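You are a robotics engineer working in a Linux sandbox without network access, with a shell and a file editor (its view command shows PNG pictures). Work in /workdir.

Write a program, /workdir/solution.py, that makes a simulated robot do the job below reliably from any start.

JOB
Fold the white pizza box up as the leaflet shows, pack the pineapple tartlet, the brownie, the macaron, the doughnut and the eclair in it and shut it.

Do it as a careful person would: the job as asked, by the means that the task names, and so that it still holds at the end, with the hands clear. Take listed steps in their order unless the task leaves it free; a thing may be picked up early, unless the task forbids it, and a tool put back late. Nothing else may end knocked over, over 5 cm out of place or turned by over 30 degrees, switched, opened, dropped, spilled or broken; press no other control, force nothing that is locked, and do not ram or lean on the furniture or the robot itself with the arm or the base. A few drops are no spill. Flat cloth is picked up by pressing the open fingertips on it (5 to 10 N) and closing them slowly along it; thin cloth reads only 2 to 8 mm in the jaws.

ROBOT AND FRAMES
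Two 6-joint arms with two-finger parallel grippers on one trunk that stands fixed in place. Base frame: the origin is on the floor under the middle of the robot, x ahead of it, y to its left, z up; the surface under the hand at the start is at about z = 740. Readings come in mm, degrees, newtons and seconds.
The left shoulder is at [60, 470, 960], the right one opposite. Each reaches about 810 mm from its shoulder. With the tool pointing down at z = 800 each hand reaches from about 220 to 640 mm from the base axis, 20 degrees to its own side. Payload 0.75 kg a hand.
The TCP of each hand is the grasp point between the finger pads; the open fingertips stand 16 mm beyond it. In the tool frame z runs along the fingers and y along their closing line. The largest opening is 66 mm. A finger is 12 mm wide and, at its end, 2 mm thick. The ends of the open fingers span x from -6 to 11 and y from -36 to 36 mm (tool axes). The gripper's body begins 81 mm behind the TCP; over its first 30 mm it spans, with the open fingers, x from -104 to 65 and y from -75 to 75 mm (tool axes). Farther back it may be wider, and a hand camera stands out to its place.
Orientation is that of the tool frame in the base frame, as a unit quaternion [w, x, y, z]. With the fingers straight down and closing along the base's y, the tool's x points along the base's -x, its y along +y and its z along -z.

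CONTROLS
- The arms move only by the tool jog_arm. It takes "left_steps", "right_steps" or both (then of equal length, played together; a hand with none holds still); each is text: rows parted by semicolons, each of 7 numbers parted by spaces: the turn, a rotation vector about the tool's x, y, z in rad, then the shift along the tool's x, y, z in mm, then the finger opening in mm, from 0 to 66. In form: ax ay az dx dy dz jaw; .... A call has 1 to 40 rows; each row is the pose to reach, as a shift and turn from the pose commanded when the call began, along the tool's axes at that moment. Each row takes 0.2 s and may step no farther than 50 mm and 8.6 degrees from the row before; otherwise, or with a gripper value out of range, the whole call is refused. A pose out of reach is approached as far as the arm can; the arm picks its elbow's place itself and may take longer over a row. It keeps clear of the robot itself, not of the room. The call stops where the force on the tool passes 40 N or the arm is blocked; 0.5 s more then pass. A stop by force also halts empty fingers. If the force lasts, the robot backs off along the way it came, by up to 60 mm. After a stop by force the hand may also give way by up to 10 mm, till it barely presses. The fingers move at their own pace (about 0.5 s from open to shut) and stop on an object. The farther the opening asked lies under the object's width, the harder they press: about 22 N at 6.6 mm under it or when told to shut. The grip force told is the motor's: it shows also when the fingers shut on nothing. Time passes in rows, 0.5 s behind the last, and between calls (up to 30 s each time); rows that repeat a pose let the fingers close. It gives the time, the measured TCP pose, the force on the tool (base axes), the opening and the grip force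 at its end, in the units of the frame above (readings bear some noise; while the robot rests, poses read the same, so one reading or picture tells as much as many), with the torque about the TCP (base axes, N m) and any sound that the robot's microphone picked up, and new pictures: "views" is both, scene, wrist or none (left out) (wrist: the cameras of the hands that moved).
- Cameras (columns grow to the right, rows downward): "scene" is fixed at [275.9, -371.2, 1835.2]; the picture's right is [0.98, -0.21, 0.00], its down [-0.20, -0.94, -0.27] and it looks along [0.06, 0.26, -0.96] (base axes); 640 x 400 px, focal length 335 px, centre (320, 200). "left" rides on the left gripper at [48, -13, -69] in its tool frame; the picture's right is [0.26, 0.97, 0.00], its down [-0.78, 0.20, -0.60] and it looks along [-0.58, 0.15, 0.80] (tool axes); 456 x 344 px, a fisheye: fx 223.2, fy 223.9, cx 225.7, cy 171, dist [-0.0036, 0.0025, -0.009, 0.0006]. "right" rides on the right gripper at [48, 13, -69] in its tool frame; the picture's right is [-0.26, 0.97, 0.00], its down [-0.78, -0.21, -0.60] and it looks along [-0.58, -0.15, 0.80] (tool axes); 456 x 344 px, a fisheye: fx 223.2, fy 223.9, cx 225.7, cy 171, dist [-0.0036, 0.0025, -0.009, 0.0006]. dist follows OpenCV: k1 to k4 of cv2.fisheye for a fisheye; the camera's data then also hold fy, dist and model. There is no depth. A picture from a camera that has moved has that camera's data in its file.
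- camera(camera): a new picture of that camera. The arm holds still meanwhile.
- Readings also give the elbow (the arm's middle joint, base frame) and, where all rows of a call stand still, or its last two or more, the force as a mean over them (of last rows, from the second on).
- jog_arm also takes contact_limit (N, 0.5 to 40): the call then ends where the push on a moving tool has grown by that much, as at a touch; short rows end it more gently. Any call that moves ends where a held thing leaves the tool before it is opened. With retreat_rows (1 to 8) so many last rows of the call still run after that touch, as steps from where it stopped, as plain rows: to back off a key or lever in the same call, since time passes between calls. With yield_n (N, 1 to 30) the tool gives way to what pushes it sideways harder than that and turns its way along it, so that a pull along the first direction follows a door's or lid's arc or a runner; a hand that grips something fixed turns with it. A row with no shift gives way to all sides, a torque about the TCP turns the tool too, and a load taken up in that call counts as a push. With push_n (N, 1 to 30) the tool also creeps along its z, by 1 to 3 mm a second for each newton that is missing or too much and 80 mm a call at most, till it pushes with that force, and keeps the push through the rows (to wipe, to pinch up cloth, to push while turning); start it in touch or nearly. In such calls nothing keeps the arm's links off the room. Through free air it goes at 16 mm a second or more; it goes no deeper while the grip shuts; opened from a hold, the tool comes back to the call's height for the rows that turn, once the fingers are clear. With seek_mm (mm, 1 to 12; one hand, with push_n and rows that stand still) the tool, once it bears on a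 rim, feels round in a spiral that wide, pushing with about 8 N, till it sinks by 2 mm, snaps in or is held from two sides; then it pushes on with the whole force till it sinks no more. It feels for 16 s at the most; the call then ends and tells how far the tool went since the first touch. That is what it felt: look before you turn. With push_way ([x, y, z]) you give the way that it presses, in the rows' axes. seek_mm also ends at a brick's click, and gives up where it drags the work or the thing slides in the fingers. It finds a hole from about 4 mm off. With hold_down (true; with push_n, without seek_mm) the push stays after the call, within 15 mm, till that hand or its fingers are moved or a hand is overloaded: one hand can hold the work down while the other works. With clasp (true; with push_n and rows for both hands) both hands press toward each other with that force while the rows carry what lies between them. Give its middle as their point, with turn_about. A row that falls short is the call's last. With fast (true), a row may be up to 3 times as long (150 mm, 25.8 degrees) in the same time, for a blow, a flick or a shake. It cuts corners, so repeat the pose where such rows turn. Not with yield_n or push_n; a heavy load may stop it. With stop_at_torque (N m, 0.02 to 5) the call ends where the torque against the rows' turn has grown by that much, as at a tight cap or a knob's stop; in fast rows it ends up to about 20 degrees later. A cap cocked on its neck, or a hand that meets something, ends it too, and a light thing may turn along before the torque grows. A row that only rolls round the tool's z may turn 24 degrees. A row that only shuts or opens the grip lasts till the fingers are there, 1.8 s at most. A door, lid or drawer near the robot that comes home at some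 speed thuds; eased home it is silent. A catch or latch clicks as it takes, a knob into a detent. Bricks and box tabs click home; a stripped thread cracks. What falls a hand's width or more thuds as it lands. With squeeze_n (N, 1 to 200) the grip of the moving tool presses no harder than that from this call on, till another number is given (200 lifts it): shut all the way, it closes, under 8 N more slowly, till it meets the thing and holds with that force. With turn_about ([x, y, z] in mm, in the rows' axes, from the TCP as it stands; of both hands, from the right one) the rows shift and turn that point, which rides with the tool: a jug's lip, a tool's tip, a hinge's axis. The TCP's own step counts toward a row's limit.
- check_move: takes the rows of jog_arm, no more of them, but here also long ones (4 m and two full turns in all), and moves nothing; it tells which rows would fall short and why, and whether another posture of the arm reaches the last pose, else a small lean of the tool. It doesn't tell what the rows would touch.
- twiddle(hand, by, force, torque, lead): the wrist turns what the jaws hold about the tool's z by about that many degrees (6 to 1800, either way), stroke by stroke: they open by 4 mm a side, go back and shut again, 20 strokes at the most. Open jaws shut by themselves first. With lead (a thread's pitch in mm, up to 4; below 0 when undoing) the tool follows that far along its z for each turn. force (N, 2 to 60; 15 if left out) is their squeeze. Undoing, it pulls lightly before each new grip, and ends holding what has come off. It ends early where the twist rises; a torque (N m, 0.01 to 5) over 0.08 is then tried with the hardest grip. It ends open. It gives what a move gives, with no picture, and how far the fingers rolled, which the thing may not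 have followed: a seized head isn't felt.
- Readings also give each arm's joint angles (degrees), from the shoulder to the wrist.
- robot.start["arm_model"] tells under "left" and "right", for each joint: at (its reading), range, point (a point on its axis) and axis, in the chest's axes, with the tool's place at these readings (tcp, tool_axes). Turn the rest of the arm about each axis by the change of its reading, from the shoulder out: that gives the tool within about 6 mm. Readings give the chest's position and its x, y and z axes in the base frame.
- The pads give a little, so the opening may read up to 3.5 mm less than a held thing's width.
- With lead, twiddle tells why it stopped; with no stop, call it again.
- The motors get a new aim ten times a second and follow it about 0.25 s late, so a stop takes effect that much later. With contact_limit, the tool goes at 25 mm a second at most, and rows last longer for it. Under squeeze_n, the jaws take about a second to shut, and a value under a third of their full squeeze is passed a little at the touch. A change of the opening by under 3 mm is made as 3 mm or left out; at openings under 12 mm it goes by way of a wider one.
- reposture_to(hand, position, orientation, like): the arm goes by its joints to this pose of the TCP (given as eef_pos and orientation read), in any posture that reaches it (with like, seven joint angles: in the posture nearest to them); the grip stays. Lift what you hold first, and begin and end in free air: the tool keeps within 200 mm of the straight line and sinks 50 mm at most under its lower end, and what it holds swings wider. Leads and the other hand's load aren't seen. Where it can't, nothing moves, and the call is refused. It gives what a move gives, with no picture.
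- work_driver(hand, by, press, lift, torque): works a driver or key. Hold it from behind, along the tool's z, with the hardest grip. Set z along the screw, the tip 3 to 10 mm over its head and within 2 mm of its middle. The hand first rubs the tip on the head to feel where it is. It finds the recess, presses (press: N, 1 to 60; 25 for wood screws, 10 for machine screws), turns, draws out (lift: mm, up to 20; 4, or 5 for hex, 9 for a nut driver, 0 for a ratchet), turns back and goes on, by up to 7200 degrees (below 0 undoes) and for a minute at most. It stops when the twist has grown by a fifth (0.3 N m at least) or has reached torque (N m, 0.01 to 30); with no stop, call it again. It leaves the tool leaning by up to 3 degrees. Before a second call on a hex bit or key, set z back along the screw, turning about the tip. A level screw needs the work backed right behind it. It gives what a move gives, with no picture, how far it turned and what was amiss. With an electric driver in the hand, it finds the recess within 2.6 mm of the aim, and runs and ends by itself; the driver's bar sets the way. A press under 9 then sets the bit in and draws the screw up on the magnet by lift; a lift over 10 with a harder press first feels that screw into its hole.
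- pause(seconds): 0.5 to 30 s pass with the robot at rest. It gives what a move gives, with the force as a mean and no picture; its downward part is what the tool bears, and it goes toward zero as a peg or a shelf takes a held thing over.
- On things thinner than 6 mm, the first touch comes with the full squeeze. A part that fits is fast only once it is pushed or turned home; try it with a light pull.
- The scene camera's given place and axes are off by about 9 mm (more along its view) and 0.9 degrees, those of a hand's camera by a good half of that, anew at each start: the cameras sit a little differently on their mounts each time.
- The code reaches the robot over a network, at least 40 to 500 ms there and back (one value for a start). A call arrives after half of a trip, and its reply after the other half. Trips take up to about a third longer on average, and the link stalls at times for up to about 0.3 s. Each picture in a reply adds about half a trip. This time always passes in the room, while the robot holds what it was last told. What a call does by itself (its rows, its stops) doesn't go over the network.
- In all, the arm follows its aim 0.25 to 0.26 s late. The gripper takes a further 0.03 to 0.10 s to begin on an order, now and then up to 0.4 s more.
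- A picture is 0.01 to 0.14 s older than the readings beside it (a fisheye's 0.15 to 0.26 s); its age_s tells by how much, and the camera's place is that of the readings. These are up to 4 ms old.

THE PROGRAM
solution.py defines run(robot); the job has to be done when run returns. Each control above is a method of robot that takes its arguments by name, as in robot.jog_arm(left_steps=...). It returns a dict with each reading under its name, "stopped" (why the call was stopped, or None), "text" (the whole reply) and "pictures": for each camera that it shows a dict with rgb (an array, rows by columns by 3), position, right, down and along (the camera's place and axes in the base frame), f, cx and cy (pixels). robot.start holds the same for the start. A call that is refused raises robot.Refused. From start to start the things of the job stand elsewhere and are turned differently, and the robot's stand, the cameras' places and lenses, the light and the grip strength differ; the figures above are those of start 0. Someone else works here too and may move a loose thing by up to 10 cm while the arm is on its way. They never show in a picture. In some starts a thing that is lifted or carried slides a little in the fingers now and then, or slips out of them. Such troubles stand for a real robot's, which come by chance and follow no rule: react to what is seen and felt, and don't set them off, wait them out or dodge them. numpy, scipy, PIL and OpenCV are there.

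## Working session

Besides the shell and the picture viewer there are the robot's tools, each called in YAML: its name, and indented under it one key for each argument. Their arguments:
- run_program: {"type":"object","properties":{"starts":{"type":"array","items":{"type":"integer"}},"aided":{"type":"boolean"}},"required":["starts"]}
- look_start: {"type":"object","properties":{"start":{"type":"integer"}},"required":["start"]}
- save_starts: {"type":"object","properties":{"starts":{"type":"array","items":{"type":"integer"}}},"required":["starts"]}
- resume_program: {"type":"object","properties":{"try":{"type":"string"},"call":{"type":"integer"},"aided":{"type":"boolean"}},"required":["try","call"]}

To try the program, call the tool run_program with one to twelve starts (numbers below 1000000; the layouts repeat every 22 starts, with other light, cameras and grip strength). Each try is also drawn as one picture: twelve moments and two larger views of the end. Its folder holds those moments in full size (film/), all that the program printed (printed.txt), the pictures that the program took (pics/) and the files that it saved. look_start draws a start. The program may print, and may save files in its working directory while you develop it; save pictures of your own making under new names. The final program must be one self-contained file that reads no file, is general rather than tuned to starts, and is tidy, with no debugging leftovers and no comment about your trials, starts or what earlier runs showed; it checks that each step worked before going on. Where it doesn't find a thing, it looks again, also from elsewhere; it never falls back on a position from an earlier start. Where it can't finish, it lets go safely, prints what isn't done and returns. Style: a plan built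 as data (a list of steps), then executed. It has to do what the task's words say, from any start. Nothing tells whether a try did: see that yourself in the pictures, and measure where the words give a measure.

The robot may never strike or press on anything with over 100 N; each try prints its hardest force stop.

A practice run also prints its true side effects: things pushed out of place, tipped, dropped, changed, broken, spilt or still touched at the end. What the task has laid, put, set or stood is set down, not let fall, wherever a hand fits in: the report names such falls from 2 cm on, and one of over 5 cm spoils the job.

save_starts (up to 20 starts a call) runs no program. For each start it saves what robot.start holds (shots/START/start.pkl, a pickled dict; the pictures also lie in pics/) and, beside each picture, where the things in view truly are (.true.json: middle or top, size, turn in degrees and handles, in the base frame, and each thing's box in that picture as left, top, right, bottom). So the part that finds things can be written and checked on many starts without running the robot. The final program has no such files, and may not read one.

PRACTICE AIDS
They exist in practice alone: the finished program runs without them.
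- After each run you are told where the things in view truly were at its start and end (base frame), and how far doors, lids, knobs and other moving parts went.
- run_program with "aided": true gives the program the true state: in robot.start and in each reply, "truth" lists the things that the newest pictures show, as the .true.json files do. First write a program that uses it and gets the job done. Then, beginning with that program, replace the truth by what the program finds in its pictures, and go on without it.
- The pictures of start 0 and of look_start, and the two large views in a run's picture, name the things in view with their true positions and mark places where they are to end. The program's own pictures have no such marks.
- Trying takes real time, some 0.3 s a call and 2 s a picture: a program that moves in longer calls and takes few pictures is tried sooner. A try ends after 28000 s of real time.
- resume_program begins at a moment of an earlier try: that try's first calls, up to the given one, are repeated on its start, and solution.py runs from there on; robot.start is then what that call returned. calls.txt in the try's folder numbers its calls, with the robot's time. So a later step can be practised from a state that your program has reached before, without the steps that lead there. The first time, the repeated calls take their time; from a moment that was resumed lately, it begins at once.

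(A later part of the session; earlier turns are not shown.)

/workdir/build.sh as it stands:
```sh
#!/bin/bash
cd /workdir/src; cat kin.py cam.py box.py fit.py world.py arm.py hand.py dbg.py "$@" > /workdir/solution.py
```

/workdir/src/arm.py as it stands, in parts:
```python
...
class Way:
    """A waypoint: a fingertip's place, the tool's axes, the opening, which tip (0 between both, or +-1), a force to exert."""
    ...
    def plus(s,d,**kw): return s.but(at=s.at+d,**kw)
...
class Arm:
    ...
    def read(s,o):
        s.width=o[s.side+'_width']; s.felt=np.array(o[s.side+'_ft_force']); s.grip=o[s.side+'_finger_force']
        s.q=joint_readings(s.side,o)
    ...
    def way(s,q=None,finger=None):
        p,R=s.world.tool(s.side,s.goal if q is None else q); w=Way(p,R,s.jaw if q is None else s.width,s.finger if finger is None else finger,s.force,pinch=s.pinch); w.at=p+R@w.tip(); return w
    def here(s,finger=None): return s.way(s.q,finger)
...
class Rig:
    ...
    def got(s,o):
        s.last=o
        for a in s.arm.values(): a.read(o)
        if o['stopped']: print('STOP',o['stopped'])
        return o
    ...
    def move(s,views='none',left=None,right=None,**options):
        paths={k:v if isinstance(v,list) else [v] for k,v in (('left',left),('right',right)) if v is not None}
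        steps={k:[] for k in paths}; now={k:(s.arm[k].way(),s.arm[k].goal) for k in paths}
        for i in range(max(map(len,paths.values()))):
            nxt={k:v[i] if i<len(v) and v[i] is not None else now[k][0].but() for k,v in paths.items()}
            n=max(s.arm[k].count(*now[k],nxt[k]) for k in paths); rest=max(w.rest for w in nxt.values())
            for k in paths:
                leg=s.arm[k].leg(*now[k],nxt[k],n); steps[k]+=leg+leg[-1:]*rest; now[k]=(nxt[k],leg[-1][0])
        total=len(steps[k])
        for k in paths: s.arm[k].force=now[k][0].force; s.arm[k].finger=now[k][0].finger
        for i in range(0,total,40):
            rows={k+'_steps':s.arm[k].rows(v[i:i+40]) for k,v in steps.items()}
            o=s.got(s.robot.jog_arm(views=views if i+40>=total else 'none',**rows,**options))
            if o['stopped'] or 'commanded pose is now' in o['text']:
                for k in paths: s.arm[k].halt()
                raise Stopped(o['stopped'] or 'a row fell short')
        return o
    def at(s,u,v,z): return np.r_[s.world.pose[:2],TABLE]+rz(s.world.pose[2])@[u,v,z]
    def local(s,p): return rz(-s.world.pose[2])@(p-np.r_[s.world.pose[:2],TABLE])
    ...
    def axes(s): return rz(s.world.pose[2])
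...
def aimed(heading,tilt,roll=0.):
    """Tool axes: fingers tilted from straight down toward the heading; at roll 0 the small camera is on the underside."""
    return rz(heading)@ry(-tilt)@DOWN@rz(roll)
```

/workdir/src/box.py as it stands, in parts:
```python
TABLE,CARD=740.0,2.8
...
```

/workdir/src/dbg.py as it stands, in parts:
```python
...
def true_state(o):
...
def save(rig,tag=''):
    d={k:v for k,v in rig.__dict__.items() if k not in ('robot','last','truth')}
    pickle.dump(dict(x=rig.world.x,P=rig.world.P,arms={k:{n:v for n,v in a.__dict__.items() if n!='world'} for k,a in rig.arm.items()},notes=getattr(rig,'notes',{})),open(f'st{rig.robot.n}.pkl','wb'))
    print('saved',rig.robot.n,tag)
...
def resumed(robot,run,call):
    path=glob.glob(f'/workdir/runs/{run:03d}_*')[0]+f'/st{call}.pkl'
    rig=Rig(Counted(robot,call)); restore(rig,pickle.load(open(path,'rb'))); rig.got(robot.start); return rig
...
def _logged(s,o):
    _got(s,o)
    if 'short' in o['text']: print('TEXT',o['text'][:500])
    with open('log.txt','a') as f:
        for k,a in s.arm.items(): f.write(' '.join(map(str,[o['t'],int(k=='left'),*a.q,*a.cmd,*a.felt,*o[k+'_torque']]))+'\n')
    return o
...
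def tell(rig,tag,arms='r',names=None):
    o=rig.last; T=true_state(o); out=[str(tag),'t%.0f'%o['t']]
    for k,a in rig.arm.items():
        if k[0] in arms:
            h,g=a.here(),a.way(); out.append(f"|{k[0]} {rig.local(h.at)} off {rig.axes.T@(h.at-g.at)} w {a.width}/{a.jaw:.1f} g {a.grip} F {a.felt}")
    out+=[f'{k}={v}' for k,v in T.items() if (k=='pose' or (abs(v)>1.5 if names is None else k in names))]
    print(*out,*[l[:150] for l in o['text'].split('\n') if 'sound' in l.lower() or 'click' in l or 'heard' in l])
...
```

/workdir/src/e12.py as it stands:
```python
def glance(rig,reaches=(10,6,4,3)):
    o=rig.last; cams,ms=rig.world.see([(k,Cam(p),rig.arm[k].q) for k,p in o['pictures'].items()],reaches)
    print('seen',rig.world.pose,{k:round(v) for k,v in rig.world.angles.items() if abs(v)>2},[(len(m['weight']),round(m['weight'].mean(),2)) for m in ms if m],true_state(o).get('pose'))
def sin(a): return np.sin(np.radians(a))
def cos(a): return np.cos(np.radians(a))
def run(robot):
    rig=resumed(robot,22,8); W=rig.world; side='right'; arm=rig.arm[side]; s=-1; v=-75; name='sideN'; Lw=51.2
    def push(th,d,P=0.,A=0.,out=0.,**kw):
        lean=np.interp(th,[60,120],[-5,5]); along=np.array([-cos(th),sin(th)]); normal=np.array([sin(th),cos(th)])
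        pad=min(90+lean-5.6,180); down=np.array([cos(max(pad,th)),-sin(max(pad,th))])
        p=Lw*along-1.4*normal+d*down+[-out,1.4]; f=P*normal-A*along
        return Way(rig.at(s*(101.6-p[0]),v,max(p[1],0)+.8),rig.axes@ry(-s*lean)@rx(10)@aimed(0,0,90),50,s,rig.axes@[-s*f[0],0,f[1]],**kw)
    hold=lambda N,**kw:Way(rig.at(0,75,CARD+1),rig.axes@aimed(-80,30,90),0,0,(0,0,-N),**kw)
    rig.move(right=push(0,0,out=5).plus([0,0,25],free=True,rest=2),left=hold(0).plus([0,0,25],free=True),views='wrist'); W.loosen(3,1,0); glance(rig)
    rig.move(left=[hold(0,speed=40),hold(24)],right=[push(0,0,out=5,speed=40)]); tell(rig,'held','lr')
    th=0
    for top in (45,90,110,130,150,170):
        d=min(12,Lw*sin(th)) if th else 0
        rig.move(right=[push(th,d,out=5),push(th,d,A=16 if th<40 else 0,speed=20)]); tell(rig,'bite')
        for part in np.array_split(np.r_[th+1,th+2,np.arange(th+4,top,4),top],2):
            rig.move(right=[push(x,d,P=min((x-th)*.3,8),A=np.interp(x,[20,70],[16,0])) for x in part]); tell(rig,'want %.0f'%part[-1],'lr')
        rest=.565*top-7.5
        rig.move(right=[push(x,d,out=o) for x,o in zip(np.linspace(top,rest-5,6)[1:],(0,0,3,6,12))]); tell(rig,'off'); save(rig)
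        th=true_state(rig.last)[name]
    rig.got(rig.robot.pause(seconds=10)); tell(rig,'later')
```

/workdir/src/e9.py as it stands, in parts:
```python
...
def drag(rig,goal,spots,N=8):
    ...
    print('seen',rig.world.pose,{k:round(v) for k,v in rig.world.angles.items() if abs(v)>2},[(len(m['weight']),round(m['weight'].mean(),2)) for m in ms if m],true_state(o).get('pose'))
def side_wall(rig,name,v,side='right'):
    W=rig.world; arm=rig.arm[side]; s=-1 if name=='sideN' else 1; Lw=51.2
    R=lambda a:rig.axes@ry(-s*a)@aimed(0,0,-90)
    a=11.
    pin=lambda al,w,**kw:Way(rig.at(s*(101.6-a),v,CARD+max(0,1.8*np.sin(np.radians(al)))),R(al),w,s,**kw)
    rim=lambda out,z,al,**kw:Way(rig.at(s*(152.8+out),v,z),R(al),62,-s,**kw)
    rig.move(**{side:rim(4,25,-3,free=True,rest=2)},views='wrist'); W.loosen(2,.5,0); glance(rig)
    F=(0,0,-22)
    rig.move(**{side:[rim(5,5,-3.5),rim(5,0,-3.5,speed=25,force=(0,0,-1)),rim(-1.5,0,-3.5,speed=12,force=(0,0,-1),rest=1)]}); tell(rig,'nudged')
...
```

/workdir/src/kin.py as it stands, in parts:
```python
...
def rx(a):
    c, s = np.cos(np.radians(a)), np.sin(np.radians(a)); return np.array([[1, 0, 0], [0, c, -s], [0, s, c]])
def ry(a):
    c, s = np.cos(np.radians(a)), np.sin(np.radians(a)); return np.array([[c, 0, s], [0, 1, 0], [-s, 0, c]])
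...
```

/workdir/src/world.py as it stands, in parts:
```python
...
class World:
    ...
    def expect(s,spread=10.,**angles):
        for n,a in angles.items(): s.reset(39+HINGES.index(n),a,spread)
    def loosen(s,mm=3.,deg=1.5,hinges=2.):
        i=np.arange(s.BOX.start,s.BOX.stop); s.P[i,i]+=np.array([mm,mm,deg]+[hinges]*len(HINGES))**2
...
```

```bash
cd /workdir && python - <<'EOF'
s=open('src/dbg.py').read()
s=s.replace("    if 'short' in o['text']: print('TEXT',o['text'][:500])\n","    if 'short' in o['text']: print('TEXT',[l for l in o['text'].split('\\n') if 'short' in l],[k for k in o if not k.startswith(('left','right'))])\n")
open('src/dbg.py','w').write(s)
open('src/e13.py','w').write('''def run(robot):
    print(robot.start['text'][-900:]); print([k for k in robot.start if not k.startswith(('left','right'))])
''')
EOF
./build.sh e13.py
```

```text
(no output)
```

resume_program:
  try: "028_start10"
  call: 15

```text
start 10: the program ran to its end; ended at 44 s after 0 calls; force stops 0; side effects: sweets box is still touched; picture: runs/029_start10/film.png
truly, at the start (base frame, mm): white pizza box middle [426.0, -47.0, 741.0], turned 176.0 degrees; pineapple tartlet middle [353.0, 271.0, 756.0], turned -76.0 degrees; white pizza box inside top [426.0, -49.0, 743.0], turned 176.0 degrees; brownie middle [329.0, 370.0, 755.0], turned -64.0 degrees; macaron middle [433.0, 284.0, 756.0], turned -76.0 degrees; doughnut middle [508.0, 310.0, 754.0], turned -76.0 degrees; eclair middle [449.0, 397.0, 755.0], turned -68.0 degrees; white pizza box right side middle [299.0, -37.0, 741.0], turned to 0.0 degrees (shut 90.0, open 0.0); white pizza box right front ear middle [310.0, 95.0, 741.0], turned to -0.0 degrees (shut 90.0, open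 0.0); white pizza box front wall middle [436.0, 85.0, 741.0], turned to -0.0 degrees (shut 90.0, open 0.0); white pizza box wall top middle [439.0, 113.0, 741.0], turned to -0.0 degrees (shut 90.0, open 0.0); white pizza box right back ear middle [289.0, -169.0, 741.0], turned to 0.0 degrees (shut 90.0, open 0.0); white pizza box inner wall middle [441.0, 142.0, 741.0], turned to 0.0 degrees (shut 90.0, open 0.0); baking tray middle [417.0, 338.0, 746.0], turned -76.0 degrees; white pizza box back wall middle [416.0, -179.0, 741.0], turned to -0.0 degrees (shut 90.0, open 0.0); white pizza box left side middle [553.0, -57.0, 741.0], turned to 0.0 degrees (shut 90.0, open 0.0)
truly, at the end (base frame, mm): white pizza box middle [390.0, -93.0, 741.0], turned 180.0 degrees; pineapple tartlet middle [353.0, 271.0, 756.0], turned -76.0 degrees; white pizza box inside top [390.0, -95.0, 743.0], turned 180.0 degrees; brownie middle [329.0, 370.0, 755.0], turned -64.0 degrees; macaron middle [433.0, 284.0, 756.0], turned -76.0 degrees; doughnut middle [508.0, 310.0, 754.0], turned -76.0 degrees; eclair middle [449.0, 397.0, 755.0], turned -68.0 degrees; white pizza box front wall middle [390.0, 39.0, 742.0], turned to 0.0 degrees (shut 90.0, open 0.0); white pizza box right back ear middle [262.0, -225.0, 742.0], turned to 0.1 degrees (shut 90.0, open 0.0); white pizza box wall top middle [390.0, 68.0, 742.0], turned to 0.5 degrees (shut 90.0, open 0.0); white pizza box right side middle [263.0, -93.0, 741.0], turned to 0.0 degrees (shut 90.0, open 0.0); white pizza box inner wall middle [390.0, 96.0, 742.0], turned to 0.0 degrees (shut 90.0, open 0.0); white pizza box right front ear middle [263.0, 40.0, 742.0], turned to 0.1 degrees (shut 90.0, open 0.0); white pizza box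 back wall middle [389.0, -226.0, 741.0], turned to 0.0 degrees (shut 90.0, open 0.0); white pizza box left side middle [517.0, -94.0, 741.0], turned to 0.0 degrees (shut 90.0, open 0.0); white pizza box right lid wing middle [272.0, -356.0, 742.0], turned to 0.1 degrees (shut 90.0, open 0.0)
truly, parts that move: white pizza box right side turns from 90 (shut) to 0 (open) degrees: 0 at the start, 0 to 0 on the way, 0 at the end; white pizza box right front ear turns from 90 (shut) to 0 (open) degrees: -0 at the start, -0 to 0.1 on the way, 0.1 at the end; white pizza box front wall turns from 90 (shut) to 0 (open) degrees: -0 at the start, -0 to -0 on the way, 0 at the end; white pizza box wall top turns from 90 (shut) to 0 (open) degrees: -0 at the start, -0 to 0.5 on the way, 0.5 at the end; white pizza box right back ear turns from 90 (shut) to 0 (open) degrees: 0 at the start, 0 to 0.1 on the way, 0.1 at the end; white pizza box inner wall turns from 90 (shut) to 0 (open) degrees: 0 at the start, 0 to 0 on the way, 0 at the end; white pizza box back wall turns from 90 (shut) to 0 (open) degrees: -0 at the start, -0 to -0 on the way, 0 at the end; white pizza box left side turns from 90 (shut) to 0 (open) degrees: 0 at the start, 0 to 0 on the way, 0 at the end
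t: 43.6
left_eef_pos: [386.1, -8.1, 754.4]
left_orientation: [0.249, 0.965, 0.076, 0.012]
left_ft_force: [2.8, -3.4, 24.5]
left_torque: [-0.13, -0.2, -0.07]
left_width: 0.0
left_finger_force: 25.8
left_joint angles: [50.6, 47.5, 0.0, 81.6, 31.3, 29.4, -145.0]
left_elbow: [225.9, 267.9, 1119.0]
right_eef_pos: [253.4, -179.0, 771.3]
right_orientation: [-0.043, 0.73, 0.677, 0.082]
right_ft_force: [2.7, 2.7, 4.9]
right_torque: [-0.23, 0.2, 0.02]
right_width: 51.1
right_finger_force: 0.0
right_joint angles: [54.8, 19.5, 0.0, 128.8, 7.7, 21.7, 142.2]
right_elbow: [150.1, -342.1, 1222.9]
right hand out of reach, approached as far as the arm can: row 1 (row 1: the arm would meet the robot's body; short by 14.0 mm and 1.0 degrees)
right joints allow a turn about the tool's z of: [30.0, 0.0]
chest position: [-0.2, 0.1, 960.0]
chest axes: [[1.0, 0.0, 0.0003], [0.0, 1.0, 0.0], [-0.0003, 0.0, 1.0]]
['stopped', 'text', 't', 'chest position', 'chest axes', 'pictures', 'arm_model']
```

```bash
cd /workdir && python - <<'EOF'
s=open('src/arm.py').read()
s=s.replace("'commanded pose is now' in o['text']","'out of reach' in o['text']")
open('src/arm.py','w').write(s)
e9=open('src/e9.py').read()
common=e9[:e9.index('def side_wall')]+'''def sin(a): return np.sin(np.radians(a))
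def cos(a): return np.cos(np.radians(a))
'''
open('src/common.py','w').write(common)
s=open('src/e12.py').read()
s=s[s.index('def run'):]
s=s.replace("rig=resumed(robot,22,8);","rig=resumed(robot,6,5); drag(rig,np.array([420,-100,0.]),{'left':(-30,150),'right':(0,-260)}); save(rig);")
s=s.replace("def push(th,d,P=0.,A=0.,out=0.,**kw):","def push(th,d,P=0.,A=0.,out=0.,D=0.,**kw):").replace("0,f[1]],**kw)","0,f[1]-D],**kw)")
s=s.replace("""        rig.move(right=[push(th,d,out=5),push(th,d,A=16 if th<40 else 0,speed=20)]); tell(rig,'bite')""","""        if th<3: rig.move(right=[push(0,0,out=5,D=4),push(0,0,out=0,D=4,A=4,speed=15),push(0,0,D=4,A=16)])
        else: rig.move(right=[push(th,d,out=5),push(th,d,A=0,speed=20),push(th,d,A=np.interp(th,[20,70],[16,0]))])
        tell(rig,'bite')""")
s=s.replace("(0,0,3,6,12)","(0,0,3,6,8)")
s=s.replace("        th=true_state(rig.last)[name]\n","        th=true_state(rig.last)[name]\n        if th<3: return\n")
open('src/e12.py','w').write(s)
EOF
./build.sh common.py e12.py; python -c "import solution"
```

```text
(no output)
```

resume_program:
  try: "006_start10"
  call: 5
  aided: true

```text
start 10: the program ran to its end; ended at 44 s after 9 calls; force stops 0; side effects: sweets box is still touched; picture: runs/030_start10/film.png
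truly, at the start (base frame, mm): white pizza box middle [426.0, -47.0, 741.0], turned 176.0 degrees; pineapple tartlet middle [353.0, 271.0, 756.0], turned -76.0 degrees; white pizza box inside top [426.0, -49.0, 743.0], turned 176.0 degrees; brownie middle [329.0, 370.0, 755.0], turned -64.0 degrees; macaron middle [433.0, 284.0, 756.0], turned -76.0 degrees; doughnut middle [508.0, 310.0, 754.0], turned -76.0 degrees; eclair middle [449.0, 397.0, 755.0], turned -68.0 degrees; white pizza box right side middle [299.0, -37.0, 741.0], turned to 0.0 degrees (shut 90.0, open 0.0); white pizza box right front ear middle [310.0, 95.0, 741.0], turned to -0.0 degrees (shut 90.0, open 0.0); white pizza box front wall middle [436.0, 85.0, 741.0], turned to -0.0 degrees (shut 90.0, open 0.0); white pizza box wall top middle [439.0, 113.0, 741.0], turned to -0.0 degrees (shut 90.0, open 0.0); white pizza box right back ear middle [289.0, -169.0, 741.0], turned to 0.0 degrees (shut 90.0, open 0.0); white pizza box inner wall middle [441.0, 142.0, 741.0], turned to 0.0 degrees (shut 90.0, open 0.0); baking tray middle [417.0, 338.0, 746.0], turned -76.0 degrees; white pizza box back wall middle [416.0, -179.0, 741.0], turned to -0.0 degrees (shut 90.0, open 0.0); white pizza box left side middle [553.0, -57.0, 741.0], turned to 0.0 degrees (shut 90.0, open 0.0)
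truly, at the end (base frame, mm): white pizza box middle [422.0, -92.0, 741.0], turned -178.0 degrees; pineapple tartlet middle [353.0, 271.0, 756.0], turned -76.0 degrees; white pizza box inside top [422.0, -94.0, 743.0], turned -178.0 degrees; brownie middle [329.0, 370.0, 755.0], turned -64.0 degrees; macaron middle [433.0, 284.0, 756.0], turned -76.0 degrees; doughnut middle [508.0, 310.0, 754.0], turned -76.0 degrees; eclair middle [449.0, 397.0, 755.0], turned -68.0 degrees; white pizza box front wall middle [417.0, 40.0, 742.0], turned to 0.1 degrees (shut 90.0, open 0.0); white pizza box right back ear middle [299.0, -228.0, 742.0], turned to 0.0 degrees (shut 90.0, open 0.0); white pizza box wall top middle [416.0, 69.0, 742.0], turned to 0.5 degrees (shut 90.0, open 0.0); white pizza box right side middle [295.0, -96.0, 742.0], turned to 0.8 degrees (shut 90.0, open 0.0); white pizza box inner wall middle [415.0, 97.0, 742.0], turned to 0.0 degrees (shut 90.0, open 0.0); white pizza box right front ear middle [290.0, 36.0, 742.0], turned to 0.0 degrees (shut 90.0, open 0.0); white pizza box left front ear middle [544.0, 45.0, 742.0], turned to 0.1 degrees (shut 90.0, open 0.0); white pizza box back wall middle [426.0, -224.0, 741.0], turned to 0.0 degrees (shut 90.0, open 0.0); white pizza box left side middle [549.0, -88.0, 742.0], turned to 0.1 degrees (shut 90.0, open 0.0)
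truly, parts that move: white pizza box right side turns from 90 (shut) to 0 (open) degrees: 0 at the start, 0 to 1.3 on the way, 0.8 at the end; white pizza box right front ear turns from 90 (shut) to 0 (open) degrees: -0 at the start, -0 to -0 on the way, 0 at the end; white pizza box front wall turns from 90 (shut) to 0 (open) degrees: -0 at the start, -0 to 0.1 on the way, 0.1 at the end; white pizza box wall top turns from 90 (shut) to 0 (open) degrees: -0 at the start, -0 to 0.5 on the way, 0.5 at the end; white pizza box right back ear turns from 90 (shut) to 0 (open) degrees: 0 at the start, 0 to 0 on the way, 0 at the end; white pizza box inner wall turns from 90 (shut) to 0 (open) degrees: 0 at the start, 0 to 0 on the way, 0 at the end; white pizza box back wall turns from 90 (shut) to 0 (open) degrees: -0 at the start, -0 to -0 on the way, 0 at the end; white pizza box left side turns from 90 (shut) to 0 (open) degrees: 0 at the start, 0 to 0.1 on the way, 0.1 at the end
pressed t19 |l [-29.  151.    3.2] off [1.  1.  0.4] w 14.3/14.0 g 0.1 F [ 6.  -6.  11.6] |r [   0.5 -261.     3.3] off [ 0.5 -1.   0.5] w 14.0/14.0 g 0.0 F [ 5.5  2.5 15.5] pose=[426.0, -47.0, 742.0, -4.0, 0]
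dragged t22 |l [-50.   96.6   3.8] off [-0.4  0.   1. ] w 14.3/14.0 g 0.1 F [-4.  11.7 11.2] |r [  14.3 -313.8    3.2] off [-0.  -4.3  0.4] w 14.0/14.0 g 0.6 F [11.   3.1 -2.7] pose=[416.0, -93.0, 742.0, 0.0, 0]
up t25 |l [-50.9  96.   76.7] off [-0.8 -0.6  2.8] w 66.1/66.0 g 0.0 F [-1.2  0.1 -6.3] |r [  15.7 -313.4   75.4] off [1.4 0.4 2.2] w 66.1/66.0 g 0.0 F [ 1.  -0.3 -7.6] pose=[416.0, -94.0, 742.0, 0.0, 0]
seen [421.4 -96.5  -0.5] {} [(53, np.float64(0.85)), (107, np.float64(0.82))] [416.0, -94.0, 742.0, 0.0, 0]
saved 8 
seen [422.1 -95.6  -0.5] {} [(55, np.float64(0.82)), (106, np.float64(0.76))] [416.0, -94.0, 742.0, 0.0, 0]
held t34 |l [ 0.2 76.7  2.4] off [ 0.2  1.7 -1.4] w 0.0/0.0 g 26.0 F [ 2.3 -3.9 25.6] |r [-157.2  -74.1    0.6] off [ 0.6  0.9 -0.2] w 51.1/50.0 g 0.1 F [-4.6 -2.8  4.5] pose=[416.0, -94.0, 741.0, 0.0, 0]
bite t37 |r [-144.1  -76.3    3.2] off [ 8.7 -1.3  2.4] w 50.0/50.0 g 3.3 F [-9.2 -1.7 -8. ] pose=[421.0, -92.0, 741.0, 2.0, 0]
want 20 t39 |l [ 2.4 78.9  2.3] off [ 2.4  3.9 -1.5] w 0.0/0.0 g 25.6 F [ 0.7  0.2 25.4] |r [-133.4  -73.8   26.7] off [16.8  1.2  8.3] w 49.0/50.0 g 0.1 F [-2.1 -1.7 -8.9] pose=[422.0, -92.0, 741.0, 2.0, 0]
want 45 t41 |l [ 2.4 78.9  2.3] off [ 2.4  3.9 -1.5] w 0.0/0.0 g 25.9 F [ 2.1  0.4 24.9] |r [-126.4  -76.5   42.3] off [12.4 -1.5  4.8] w 49.0/50.0 g 0.0 F [-1.7 -0.6 -9.6] pose=[422.0, -92.0, 741.0, 2.0, 0]
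off t44 |r [-158.7  -74.9   12.3] off [ 1.1  0.1 -0. ] w 49.0/50.0 g 0.1 F [2.4 2.2 5.5] pose=[422.0, -92.0, 741.0, 2.0, 0]
saved 14
```

```bash
cd /workdir && head -c 2500 $(ls -d runs/* | tail -1)/printed.txt
```

```text
pressed t19 |l [-29.  151.    3.2] off [1.  1.  0.4] w 14.3/14.0 g 0.1 F [ 6.  -6.  11.6] |r [   0.5 -261.     3.3] off [ 0.5 -1.   0.5] w 14.0/14.0 g 0.0 F [ 5.5  2.5 15.5] pose=[426.0, -47.0, 742.0, -4.0, 0]
dragged t22 |l [-50.   96.6   3.8] off [-0.4  0.   1. ] w 14.3/14.0 g 0.1 F [-4.  11.7 11.2] |r [  14.3 -313.8    3.2] off [-0.  -4.3  0.4] w 14.0/14.0 g 0.6 F [11.   3.1 -2.7] pose=[416.0, -93.0, 742.0, 0.0, 0]
up t25 |l [-50.9  96.   76.7] off [-0.8 -0.6  2.8] w 66.1/66.0 g 0.0 F [-1.2  0.1 -6.3] |r [  15.7 -313.4   75.4] off [1.4 0.4 2.2] w 66.1/66.0 g 0.0 F [ 1.  -0.3 -7.6] pose=[416.0, -94.0, 742.0, 0.0, 0]
seen [421.4 -96.5  -0.5] {} [(53, np.float64(0.85)), (107, np.float64(0.82))] [416.0, -94.0, 742.0, 0.0, 0]
saved 8 
seen [422.1 -95.6  -0.5] {} [(55, np.float64(0.82)), (106, np.float64(0.76))] [416.0, -94.0, 742.0, 0.0, 0]
held t34 |l [ 0.2 76.7  2.4] off [ 0.2  1.7 -1.4] w 0.0/0.0 g 26.0 F [ 2.3 -3.9 25.6] |r [-157.2  -74.1    0.6] off [ 0.6  0.9 -0.2] w 51.1/50.0 g 0.1 F [-4.6 -2.8  4.5] pose=[416.0, -94.0, 741.0, 0.0, 0]
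bite t37 |r [-144.1  -76.3    3.2] off [ 8.7 -1.3  2.4] w 50.0/50.0 g 3.3 F [-9.2 -1.7 -8. ] pose=[421.0, -92.0, 741.0, 2.0, 0]
want 20 t39 |l [ 2.4 78.9  2.3] off [ 2.4  3.9 -1.5] w 0.0/0.0 g 25.6 F [ 0.7  0.2 25.4] |r [-133.4  -73.8   26.7] off [16.8  1.2  8.3] w 49.0/50.0 g 0.1 F [-2.1 -1.7 -8.9] pose=[422.0, -92.0, 741.0, 2.0, 0]
want 45 t41 |l [ 2.4 78.9  2.3] off [ 2.4  3.9 -1.5] w 0.0/0.0 g 25.9 F [ 2.1  0.4 24.9] |r [-126.4  -76.5   42.3] off [12.4 -1.5  4.8] w 49.0/50.0 g 0.0 F [-1.7 -0.6 -9.6] pose=[422.0, -92.0, 741.0, 2.0, 0]
off t44 |r [-158.7  -74.9   12.3] off [ 1.1  0.1 -0. ] w 49.0/50.0 g 0.1 F [2.4 2.2 5.5] pose=[422.0, -92.0, 741.0, 2.0, 0]
saved 14 
```

```bash
cd /workdir && cat > src/e11.py <<'EOF'
def run(robot):
    rig=resumed(robot,30,8); W=rig.world; side='right'; arm=rig.arm[side]; s=-1; v=-40; name='sideN'; Lw=51.2
    rig.move(left=Way([380,150,860],aimed(-45,5),66,free=True))
    R=lambda a:rig.axes@ry(-s*a)@aimed(0,0,-90)
    a=8.; N=20; a0=-3
    def pin(al,w,X=0.,N=N,**kw):
        return Way(rig.at(s*(101.6-a),v,CARD+max(0,1.8*sin(al))),R(al),w,s,rig.axes@[-s*X,0,-N],**kw)
    def t(tag):
        th=true_state(rig.last)[name]; i,o=rig.local(arm.here(s).at),rig.local(arm.here(-s).at)
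        print(f'{tag} th {th} w {arm.width}/{arm.jaw:.1f} g {arm.grip} in {i[0]:.1f} {i[2]:.1f} F {arm.felt}',true_state(rig.last)['pose'])
    th=0
    for top,sq in ((22,12),(50,13),(50,22),(50,22),(50,22),(50,22)):
        w=min(66,a+Lw*cos(th)+9)
        rig.move(right=pin(a0,w,N=0).plus([0,0,20],rest=2,free=th==0),views='wrist',squeeze_n=200); W.loosen(6,1.5,0); W.expect(2,**{name:th}); glance(rig)
        rig.move(right=[pin(a0,w,N=0).plus([0,0,5]),pin(a0,w,N=0,speed=25),pin(a0,w)])
        rig.move(right=pin(a0,w-7,8,pinch=True,rest=3),squeeze_n=sq); t('pinch')
        for part in np.array_split(np.r_[a0+np.array([.5,1,1.5,2.5]),np.arange(a0+4,top+1,2.5 if th<3 else 4)],3):
            rig.move(right=[pin(x,arm.width-1,15,pinch=True) for x in part]); t('al %.0f'%part[-1])
        w=min(66,arm.width+22)
        rig.move(right=[pin(top*.8,w,rest=1),pin(10,w),pin(5,w,N=0)],squeeze_n=200); t('open'); save(rig)
        th=true_state(rig.last)[name]; a=5.
        if th<1: return
EOF
./build.sh common.py e11.py; python -c "import solution"
```

```text
(no output)
```

resume_program:
  try: "030_start10"
  call: 8
  aided: true

```text
start 10: the program ran to its end; ended at 139 s after 43 calls; force stops 0; side effects: sweets box right side is still touched; picture: runs/031_start10/film.png
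truly, at the start (base frame, mm): white pizza box middle [426.0, -47.0, 741.0], turned 176.0 degrees; pineapple tartlet middle [353.0, 271.0, 756.0], turned -76.0 degrees; white pizza box inside top [426.0, -49.0, 743.0], turned 176.0 degrees; brownie middle [329.0, 370.0, 755.0], turned -64.0 degrees; macaron middle [433.0, 284.0, 756.0], turned -76.0 degrees; doughnut middle [508.0, 310.0, 754.0], turned -76.0 degrees; eclair middle [449.0, 397.0, 755.0], turned -68.0 degrees; white pizza box right side middle [299.0, -37.0, 741.0], turned to 0.0 degrees (shut 90.0, open 0.0); white pizza box right front ear middle [310.0, 95.0, 741.0], turned to -0.0 degrees (shut 90.0, open 0.0); white pizza box front wall middle [436.0, 85.0, 741.0], turned to -0.0 degrees (shut 90.0, open 0.0); white pizza box wall top middle [439.0, 113.0, 741.0], turned to -0.0 degrees (shut 90.0, open 0.0); white pizza box right back ear middle [289.0, -169.0, 741.0], turned to 0.0 degrees (shut 90.0, open 0.0); white pizza box inner wall middle [441.0, 142.0, 741.0], turned to 0.0 degrees (shut 90.0, open 0.0); baking tray middle [417.0, 338.0, 746.0], turned -76.0 degrees; white pizza box back wall middle [416.0, -179.0, 741.0], turned to -0.0 degrees (shut 90.0, open 0.0); white pizza box left side middle [553.0, -57.0, 741.0], turned to 0.0 degrees (shut 90.0, open 0.0)
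truly, at the end (base frame, mm): white pizza box middle [445.0, -102.0, 741.0], turned 177.0 degrees; pineapple tartlet middle [353.0, 271.0, 756.0], turned -76.0 degrees; white pizza box inside top [445.0, -104.0, 743.0], turned 177.0 degrees; brownie middle [329.0, 370.0, 755.0], turned -64.0 degrees; macaron middle [433.0, 284.0, 756.0], turned -76.0 degrees; doughnut middle [508.0, 310.0, 754.0], turned -76.0 degrees; eclair middle [449.0, 397.0, 755.0], turned -68.0 degrees; white pizza box right side middle [336.0, -96.0, 766.0], turned to 72.0 degrees (shut 90.0, open 0.0); white pizza box right back ear middle [329.0, -228.0, 766.0], turned to 0.1 degrees (shut 90.0, open 0.0); white pizza box back wall middle [438.0, -234.0, 741.0], turned to 0.0 degrees (shut 90.0, open 0.0); white pizza box right front ear middle [343.0, 36.0, 766.0], turned to -0.1 degrees (shut 90.0, open 0.0); white pizza box inner wall middle [455.0, 87.0, 742.0], turned to -0.0 degrees (shut 90.0, open 0.0); white pizza box wall top middle [453.0, 59.0, 742.0], turned to 0.3 degrees (shut 90.0, open 0.0); white pizza box front wall middle [452.0, 30.0, 742.0], turned to 0.1 degrees (shut 90.0, open 0.0); white pizza box right lid wing middle [314.0, -358.0, 742.0], turned to 0.1 degrees (shut 90.0, open 0.0); baking tray middle [417.0, 338.0, 746.0], turned -76.0 degrees
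truly, parts that move: white pizza box right side turns from 90 (shut) to 0 (open) degrees: 0 at the start, 0 to 131.3 on the way, 72 at the end; white pizza box right front ear turns from 90 (shut) to 0 (open) degrees: -0 at the start, -0.1 to 0.2 on the way, -0.1 at the end; white pizza box front wall turns from 90 (shut) to 0 (open) degrees: -0 at the start, -0 to 0.4 on the way, 0.1 at the end; white pizza box wall top turns from 90 (shut) to 0 (open) degrees: -0 at the start, -0 to 0.5 on the way, 0.3 at the end; white pizza box right back ear turns from 90 (shut) to 0 (open) degrees: 0 at the start, 0 to 0.2 on the way, 0.1 at the end; white pizza box inner wall turns from 90 (shut) to 0 (open) degrees: 0 at the start, 0 to 0 on the way, -0 at the end; white pizza box back wall turns from 90 (shut) to 0 (open) degrees: -0 at the start, -0 to 0.2 on the way, 0 at the end; white pizza box left side turns from 90 (shut) to 0 (open) degrees: 0 at the start, 0 to 0.2 on the way, 0.2 at the end
 [440.0, -99.0, 741.0, 0.0, 0]
open th 24.0 w 66.1/66.0 g 0.0 in -96.0 4.2 F [ 8.5  9.9 -6.7] [429.0, -95.0, 741.0, 0.0, 0]
saved 23 
seen [434.8 -99.    0. ] {'sideN': 27} [(64, np.float64(0.8))] [429.0, -95.0, 741.0, 0.0, 0]
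pinch th 25.8 w 42.0/53.8 g 19.2 in -101.5 3.1 F [-9.5 -4.2 22.4] [429.0, -95.0, 741.0, 1.0, 0]
al 5 th 34.0 w 40.9/41.0 g 19.1 in -88.3 3.8 F [-13.1  -5.9  16.5] [443.0, -99.0, 741.0, 0.0, 0]
al 29 th 60.1 w 37.8/39.9 g 17.3 in -88.1 6.6 F [-13.6  -3.9  17.4] [444.0, -99.0, 741.0, 0.0, 0]
al 49 th 91.5 w 24.8/36.8 g 14.3 in -84.7 17.3 F [-9.3 -3.8 22.5] [444.0, -99.0, 741.0, 0.0, 0]
open th 36.3 w 46.5/46.8 g 0.4 in -97.0 4.9 F [ 9.5 10.3 -6.3] [435.0, -96.0, 742.0, -1.0, 0]
saved 30 
seen [ 441.6 -100.9   -1.4] {'sideN': 37} [(64, np.float64(0.75))] [435.0, -96.0, 741.0, -1.0, 0]
pinch th 73.6 w 9.1/48.3 g 4.7 in -107.7 3.2 F [-1.2 -2.7 18.2] [428.0, -97.0, 741.0, -1.0, 0]
al 5 th 90.9 w 2.1/8.1 g 20.6 in -90.7 3.2 F [-12.8  -6.1  17. ] [445.0, -101.0, 741.0, -2.0, 0]
al 29 th 111.1 w 2.4/1.1 g 21.4 in -85.3 3.5 F [-11.7  -3.8  13.6] [450.0, -101.0, 741.0, -1.0, 0]
al 49 th 128.8 w 3.1/1.4 g 19.9 in -82.5 3.5 F [-12.5  -5.3  17.7] [453.0, -103.0, 741.0, -1.0, 0]
open th 68.0 w 25.5/25.1 g 0.0 in -95.6 3.8 F [ 9.1 10.2 -6.9] [441.0, -98.0, 741.0, -2.0, 0]
saved 37 
seen [ 442.7 -102.3   -2.2] {'sideN': 67} [(36, np.float64(0.71))] [441.0, -98.0, 741.0, -2.0, 0]
pinch th 86.4 w 2.1/26.2 g 20.1 in -104.2 3.0 F [-5.8 -1.3 19.5] [432.0, -100.0, 741.0, -1.0, 0]
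al 5 th 93.1 w 2.1/1.1 g 19.7 in -87.1 3.2 F [-14.   -7.   17.4] [450.0, -106.0, 741.0, -3.0, 0]
al 29 th 111.8 w 2.4/1.1 g 20.4 in -85.5 3.7 F [-14.   -4.2  15.6] [451.0, -106.0, 741.0, -3.0, 0]
al 49 th 129.4 w 2.8/1.4 g 22.1 in -83.9 3.5 F [-15.2  -5.3  17. ] [453.0, -107.0, 741.0, -2.0, 0]
open th 69.9 w 24.5/24.8 g 0.2 in -96.5 3.6 F [ 9.3  9.4 -6.7] [441.0, -102.0, 741.0, -3.0, 0]
saved 44 
seen [ 447.2 -106.5   -2.7] {'sideN': 70} [(36, np.float64(0.8))] [441.0, -102.0, 741.0, -3.0, 0]
pinch th 89.9 w 3.1/24.6 g 19.7 in -105.3 3.2 F [-6.1 -2.9 20.7] [435.0, -102.0, 741.0, -2.0, 0]
al 5 th 95.9 w 2.8/2.1 g 18.5 in -87.5 3.3 F [-13.4  -5.8  16.5] [453.0, -107.0, 741.0, -4.0, 0]
al 29 th 116.8 w 2.1/1.8 g 18.7 in -85.2 4.1 F [-13.7  -4.8  15.8] [455.0, -108.0, 741.0, -3.0, 0]
al 49 th 131.3 w 2.4/1.1 g 19.8 in -84.8 3.8 F [-14.9  -4.1  16.6] [456.0, -108.0, 741.0, -3.0, 0]
open th 72.0 w 24.5/24.4 g 0.1 in -96.4 3.7 F [ 9.5 10.9 -6.2] [445.0, -102.0, 741.0, -3.0, 0]
saved 51
```

```bash
cd /workdir && head -c 2500 $(ls -d runs/* | tail -1)/printed.txt
```

```text
seen [422.2 -96.8  -0.5] {} [(71, np.float64(0.83))] [416.0, -94.0, 742.0, 0.0, 0]
pinch th 0.1 w 57.0/59.0 g 9.7 in -96.0 2.5 F [-11.8  -3.7  19. ] [414.0, -94.0, 741.0, 0.0, 0]
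al 1 th 4.1 w 55.6/56.0 g 9.5 in -85.5 2.6 F [-12.1  -5.9  15.6] [426.0, -97.0, 741.0, -1.0, 0]
al 11 th 14.5 w 54.9/54.6 g 10.2 in -82.9 2.6 F [-11.2  -5.7  12.5] [429.0, -98.0, 741.0, 0.0, 0]
al 21 th 24.0 w 51.4/53.9 g 7.4 in -83.8 3.0 F [-10.3  -5.4  12.8] [431.0, -99.0, 741.0, 0.0, 0]
open th 5.9 w 65.8/66.0 g 0.1 in -93.0 4.9 F [ 8.   9.3 -6.4] [424.0, -94.0, 741.0, 0.0, 0]
saved 16 
seen [430.1 -97.3  -0.3] {'sideN': 6} [(65, np.float64(0.82))] [424.0, -94.0, 741.0, 0.0, 0]
pinch th 6.0 w 53.5/57.9 g 10.9 in -101.2 2.6 F [-13.3  -5.3  22.3] [420.0, -94.0, 741.0, 0.0, 0]
al 5 th 14.1 w 52.1/52.5 g 12.7 in -86.9 2.8 F [-10.7  -5.5  14.7] [436.0, -98.0, 741.0, 0.0, 0]
al 29 th 34.7 w 47.9/51.1 g 10.6 in -86.9 3.5 F [-11.6  -4.9  12.9] [440.0, -99.0, 741.0, 0.0, 0]
al 49 th 54.8 w 47.2/46.9 g 11.8 in -85.9 4.3 F [-16.6  -6.6  16.5] [440.0, -99.0, 741.0, 0.0, 0]
open th 24.0 w 66.1/66.0 g 0.0 in -96.0 4.2 F [ 8.5  9.9 -6.7] [429.0, -95.0, 741.0, 0.0, 0]
saved 23 
seen [434.8 -99.    0. ] {'sideN': 27} [(64, np.float64(0.8))] [429.0, -95.0, 741.0, 0.0, 0]
pinch th 25.8 w 42.0/53.8 g 19.2 in -101.5 3.1 F [-9.5 -4.2 22.4] [429.0, -95.0, 741.0, 1.0, 0]
al 5 th 34.0 w 40.9/41.0 g 19.1 in -88.3 3.8 F [-13.1  -5.9  16.5] [443.0, -99.0, 741.0, 0.0, 0]
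al 29 th 60.1 w 37.8/39.9 g 17.3 in -88.1 6.6 F [-13.6  -3.9  17.4] [444.0, -99.0, 741.0, 0.0, 0]
al 49 th 91.5 w 24.8/36.8 g 14.3 in -84.7 17.3 F [-9.3 -3.8 22.5] [444.0, -99.0, 741.0, 0.0, 0]
open th 36.3 w 46.5/46.8 g 0.4 in -97.0 4.9 F [ 9.5 10.3 -6.3] [435.0, -96.0, 742.0, -1.0, 0]
saved 30 
seen [ 441.6 -100.9   -1.4] {'sideN': 37} [(64, np.float64(0.75))] [435.0, -96.0, 741.0, -1.0, 0]
pinch th 73.6 w 9.1/48.3 g 4.7 in -107.7 3.2 F [-1.2 -2.7 18.2] [428.0, -97.0, 741.0, -1.0, 0]
al 5 th 90.9 w 2.1/8.1 g 20.6 in -90.7 3.2 F [-12.8  -6.1  17. ] [445.0, -101.0, 741.0, -2.0, 0]
al 29 th 111.1 w 2.4/1.1 g 21.4 in -85.3 3.5 F [-11.7  -3.8  13.6] [450.0, -101.0, 741.0, -1.0, 0]
al 49 th 128.8 w 3.1/1.4 g 19.9 in -82.5 3.5 F [-12.5  -5.3  17.7] [453.0, -103.0, 741.0, -1.0, 0]
open th 68.0 w 25.5/25.1 g 0.0 in -95.6 3.8 F [ 9.1 10.2 -6.9] [441.0, -98.0, 741.0, -2.0, 0]
saved 37 
seen [ 442.7 -102.3   -2.2] {'sideN': 67} [(36, np.float64(0.71))] [441.0, -98.0, 741.0, -2.0, 0]
pinch th 86.4 w 2.1/26.2 g 20.1 in -104.2 3.0 F [-5.8 -1.3 19.5] [4
```

```bash
cd /workdir
cat > src/e12.py <<'EOF'
def run(robot):
    rig=resumed(robot,31,51); W=rig.world; side='right'; arm=rig.arm[side]; s=-1; v=-60; name='sideN'; Lw=51.2
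    def push(th,d=12,P=0.,A=0.,out=0.,D=0.,**kw):
        lean=-3; along=np.array([-cos(th),sin(th)]); normal=np.array([sin(th),cos(th)])
        pad=min(90+lean-5.6,180); down=np.array([cos(max(pad,th)),-sin(max(pad,th))])
        p=Lw*along-1.4*normal+d*down+[-out,1.4]; f=P*normal-A*along
        return Way(rig.at(s*(101.6-p[0]),v,max(p[1],0)+.8),rig.axes@ry(-s*lean)@rx(10)@aimed(0,0,90),50,s,rig.axes@[-s*f[0],0,f[1]-D],**kw)
    hold=lambda N,**kw:Way(rig.at(0,70,CARD+1),rig.axes@aimed(-80,30,90),0,0,(0,0,-N),**kw)
    th=72
    rig.move(right=[arm.way().plus([0,0,70]),push(th,out=10).plus([0,0,35],free=True,rest=2)],views='wrist'); W.loosen(6,1.5,0); W.expect(3,sideN=72); glance(rig)
    rig.move(left=[hold(0).plus([0,0,70],free=True),hold(0).plus([0,0,8]),hold(0,speed=40),hold(20)],right=[None,push(th,out=10)]); tell(rig,'held','lr')
    for top in (145,160,172,180):
        rig.move(right=[push(x,P=min((x-th)*.2,3)) for x in np.r_[np.arange(th,top,6),top]]); tell(rig,'want %.0f'%top,'lr')
        if top==180:
            rig.move(right=push(178,P=15)); tell(rig,'press')
            rig.got(rig.robot.pause(seconds=5)); tell(rig,'press')
        rest=.565*top-7.5
        rig.move(right=[push(x,out=o) for x,o in zip(np.linspace(top,rest-5,8)[1:],(0,0,0,0,3,6,10))]); tell(rig,'off'); save(rig)
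        th=true_state(rig.last)[name]
        rig.got(rig.robot.pause(seconds=3)); tell(rig,'later')
    for x in (th-8,th-16,th-25):
        rig.move(right=[push(x,out=50-3)]); tell(rig,'back %.0f'%x)
        rig.move(right=[push(th,out=20)]); tell(rig,'free'); save(rig)
EOF
./build.sh common.py e12.py; python -c "import solution"
```

```text
(no output)
```

resume_program:
  try: "031_start10"
  call: 51
  aided: true

```text
start 10: the program crashed; ended at 176 s after 9 calls; force stops 1, the hardest at 40 N; side effects: sweets box is still touched; sweets box right side is still touched; picture: runs/032_start10/film.png
truly, at the start (base frame, mm): white pizza box middle [426.0, -47.0, 741.0], turned 176.0 degrees; pineapple tartlet middle [353.0, 271.0, 756.0], turned -76.0 degrees; white pizza box inside top [426.0, -49.0, 743.0], turned 176.0 degrees; brownie middle [329.0, 370.0, 755.0], turned -64.0 degrees; macaron middle [433.0, 284.0, 756.0], turned -76.0 degrees; doughnut middle [508.0, 310.0, 754.0], turned -76.0 degrees; eclair middle [449.0, 397.0, 755.0], turned -68.0 degrees; white pizza box right side middle [299.0, -37.0, 741.0], turned to 0.0 degrees (shut 90.0, open 0.0); white pizza box right front ear middle [310.0, 95.0, 741.0], turned to -0.0 degrees (shut 90.0, open 0.0); white pizza box front wall middle [436.0, 85.0, 741.0], turned to -0.0 degrees (shut 90.0, open 0.0); white pizza box wall top middle [439.0, 113.0, 741.0], turned to -0.0 degrees (shut 90.0, open 0.0); white pizza box right back ear middle [289.0, -169.0, 741.0], turned to 0.0 degrees (shut 90.0, open 0.0); white pizza box inner wall middle [441.0, 142.0, 741.0], turned to 0.0 degrees (shut 90.0, open 0.0); baking tray middle [417.0, 338.0, 746.0],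 turned -76.0 degrees; white pizza box back wall middle [416.0, -179.0, 741.0], turned to -0.0 degrees (shut 90.0, open 0.0); white pizza box left side middle [553.0, -57.0, 741.0], turned to 0.0 degrees (shut 90.0, open 0.0)
truly, at the end (base frame, mm): white pizza box middle [446.0, -102.0, 741.0], turned 177.0 degrees; pineapple tartlet middle [353.0, 271.0, 756.0], turned -76.0 degrees; white pizza box inside top [446.0, -103.0, 743.0], turned 177.0 degrees; brownie middle [329.0, 370.0, 755.0], turned -64.0 degrees; macaron middle [433.0, 284.0, 756.0], turned -76.0 degrees; doughnut middle [508.0, 310.0, 754.0], turned -76.0 degrees; eclair middle [449.0, 397.0, 755.0], turned -68.0 degrees; white pizza box front wall middle [452.0, 31.0, 742.0], turned to 0.1 degrees (shut 90.0, open 0.0); white pizza box right back ear middle [351.0, -221.0, 771.0], turned to -44.9 degrees (shut 90.0, open 0.0); white pizza box right side middle [367.0, -98.0, 754.0], turned to 150.9 degrees (shut 90.0, open 0.0); white pizza box wall top middle [454.0, 59.0, 742.0], turned to 0.3 degrees (shut 90.0, open 0.0); white pizza box back wall middle [440.0, -234.0, 742.0], turned to 0.2 degrees (shut 90.0, open 0.0); white pizza box right front ear middle [363.0, 26.0, 772.0], turned to -45.0 degrees (shut 90.0, open 0.0); white pizza box inner wall middle [455.0, 88.0, 742.0], turned to -0.0 degrees (shut 90.0, open 0.0); white pizza box left front ear middle [579.0, 25.0, 742.0], turned to 0.3 degrees (shut 90.0, open 0.0); white pizza box left side middle [573.0, -108.0, 742.0], turned to 0.2 degrees (shut 90.0, open 0.0)
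truly, parts that move: white pizza box right side turns from 90 (shut) to 0 (open) degrees: 0 at the start, 0 to 150.9 on the way, 150.9 at the end; white pizza box right front ear turns from 90 (shut) to 0 (open) degrees: -0 at the start, -45 to 0.2 on the way, -45 at the end; white pizza box front wall turns from 90 (shut) to 0 (open) degrees: -0 at the start, -0 to 0.4 on the way, 0.1 at the end; white pizza box wall top turns from 90 (shut) to 0 (open) degrees: -0 at the start, -0 to 0.5 on the way, 0.3 at the end; white pizza box right back ear turns from 90 (shut) to 0 (open) degrees: 0 at the start, -44.9 to 0.2 on the way, -44.9 at the end; white pizza box inner wall turns from 90 (shut) to 0 (open) degrees: 0 at the start, 0 to 0 on the way, -0 at the end; white pizza box back wall turns from 90 (shut) to 0 (open) degrees: -0 at the start, -0 to 0.2 on the way, 0.2 at the end; white pizza box left side turns from 90 (shut) to 0 (open) degrees: 0 at the start, 0 to 0.3 on the way, 0.2 at the end
seen [ 449.3 -106.8   -3.1] {'sideN': 72} [(76, np.float64(0.78))] [445.0, -102.0, 741.0, -3.0, 0]
held t153 |l [-1.2 70.7  2.3] off [-1.2  0.7 -1.5] w 0.0/0.0 g 25.5 F [10.1 -8.9 23.5] |r [-128.3  -60.3   38.1] off [-1.4 -0.3 -0.4] w 48.3/50.0 g 0.0 F [-0.7 -1.1  4.3] pose=[445.0, -102.0, 741.0, -3.0, 0] sideN=72.0
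want 145 t157 |l [-1.  70.7  2.2] off [-1.   0.7 -1.6] w 0.0/0.0 g 25.2 F [ 7.7 -7.6 22.1] |r [-70.8 -60.1  29.6] off [-0.5 -0.1  3.8] w 49.0/50.0 g 1.4 F [-14.7 -10.3  11.4] pose=[445.0, -102.0, 741.0, -3.0, 0] bearN=-8.6 sideN=139.5 fearN=-8.6
off t159 |r [-129.3  -58.8   39.6] off [-0.2  1.2  1.8] w 48.3/50.0 g 0.0 F [ 8.7  8.2 -5.3] pose=[445.0, -102.0, 741.0, -3.0, 0] sideN=76.4
saved 55 
later t163 |r [-130.2  -59.4   39.7] off [-1.1  0.6  2. ] w 48.3/50.0 g 0.1 F [ 7.2  6.6 -5. ] pose=[445.0, -102.0, 741.0, -3.0, 0] sideN=76.4
want 160 t166 |l [-0.8 71.2  2.2] off [-0.8  1.2 -1.6] w 0.0/0.0 g 25.8 F [ 3.9 -3.8 21.5] |r [-68.5 -59.7  25.1] off [-3.2  0.3  8.2] w 49.7/50.0 g 3.8 F [-17.2 -11.5  22. ] pose=[446.0, -102.0, 741.0, -3.0, 0] bearN=-22.6 sideN=145.8 fearN=-22.7
off t168 |r [-118.1  -59.4   40.8] off [3.8 0.6 0.7] w 48.3/50.0 g 0.1 F [10.6  8.8 -6.3] pose=[446.0, -102.0, 741.0, -3.0, 0] sideN=81.1 bearN=-10.5 fearN=-10.5
saved 58 
later t172 |r [-118.8  -59.3   41.4] off [3.1 0.7 1.3] w 48.3/50.0 g 0.0 F [ 8.3  6.8 -5.4] pose=[446.0, -102.0, 741.0, -3.0, 0] sideN=81.0 bearN=-10.5 fearN=-10.5
STOP stopped in row 17 (right hand): the force on the tool passed its limit at 40 N (the readings are from after the stop); the commanded pose is now the measured one
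Traceback (most recent call last):
  File "solution.py", line 526, in run
    rig.move(right=[push(x,P=min((x-th)*.2,3)) for x in np.r_[np.arange(th,top,6),top]]); tell(rig,'want %.0f'%top,'lr')
    ~~~~~~~~^^^^^^^^^^^^^^^^^^^^^^^^^^^^^^^^^^^^^^^^^^^^^^^^^^^^^^^^^^^^^^^^^^^^^^^^^^^^
  File "solution.py", line 383, in move
    raise Stopped(o['stopped'] or 'a row fell short')
<run_path>.Stopped: stopped in row 17 (right hand): the force on the tool passed its limit at 40 N (the readings are from after the stop); the commanded pose is now the measured one
```

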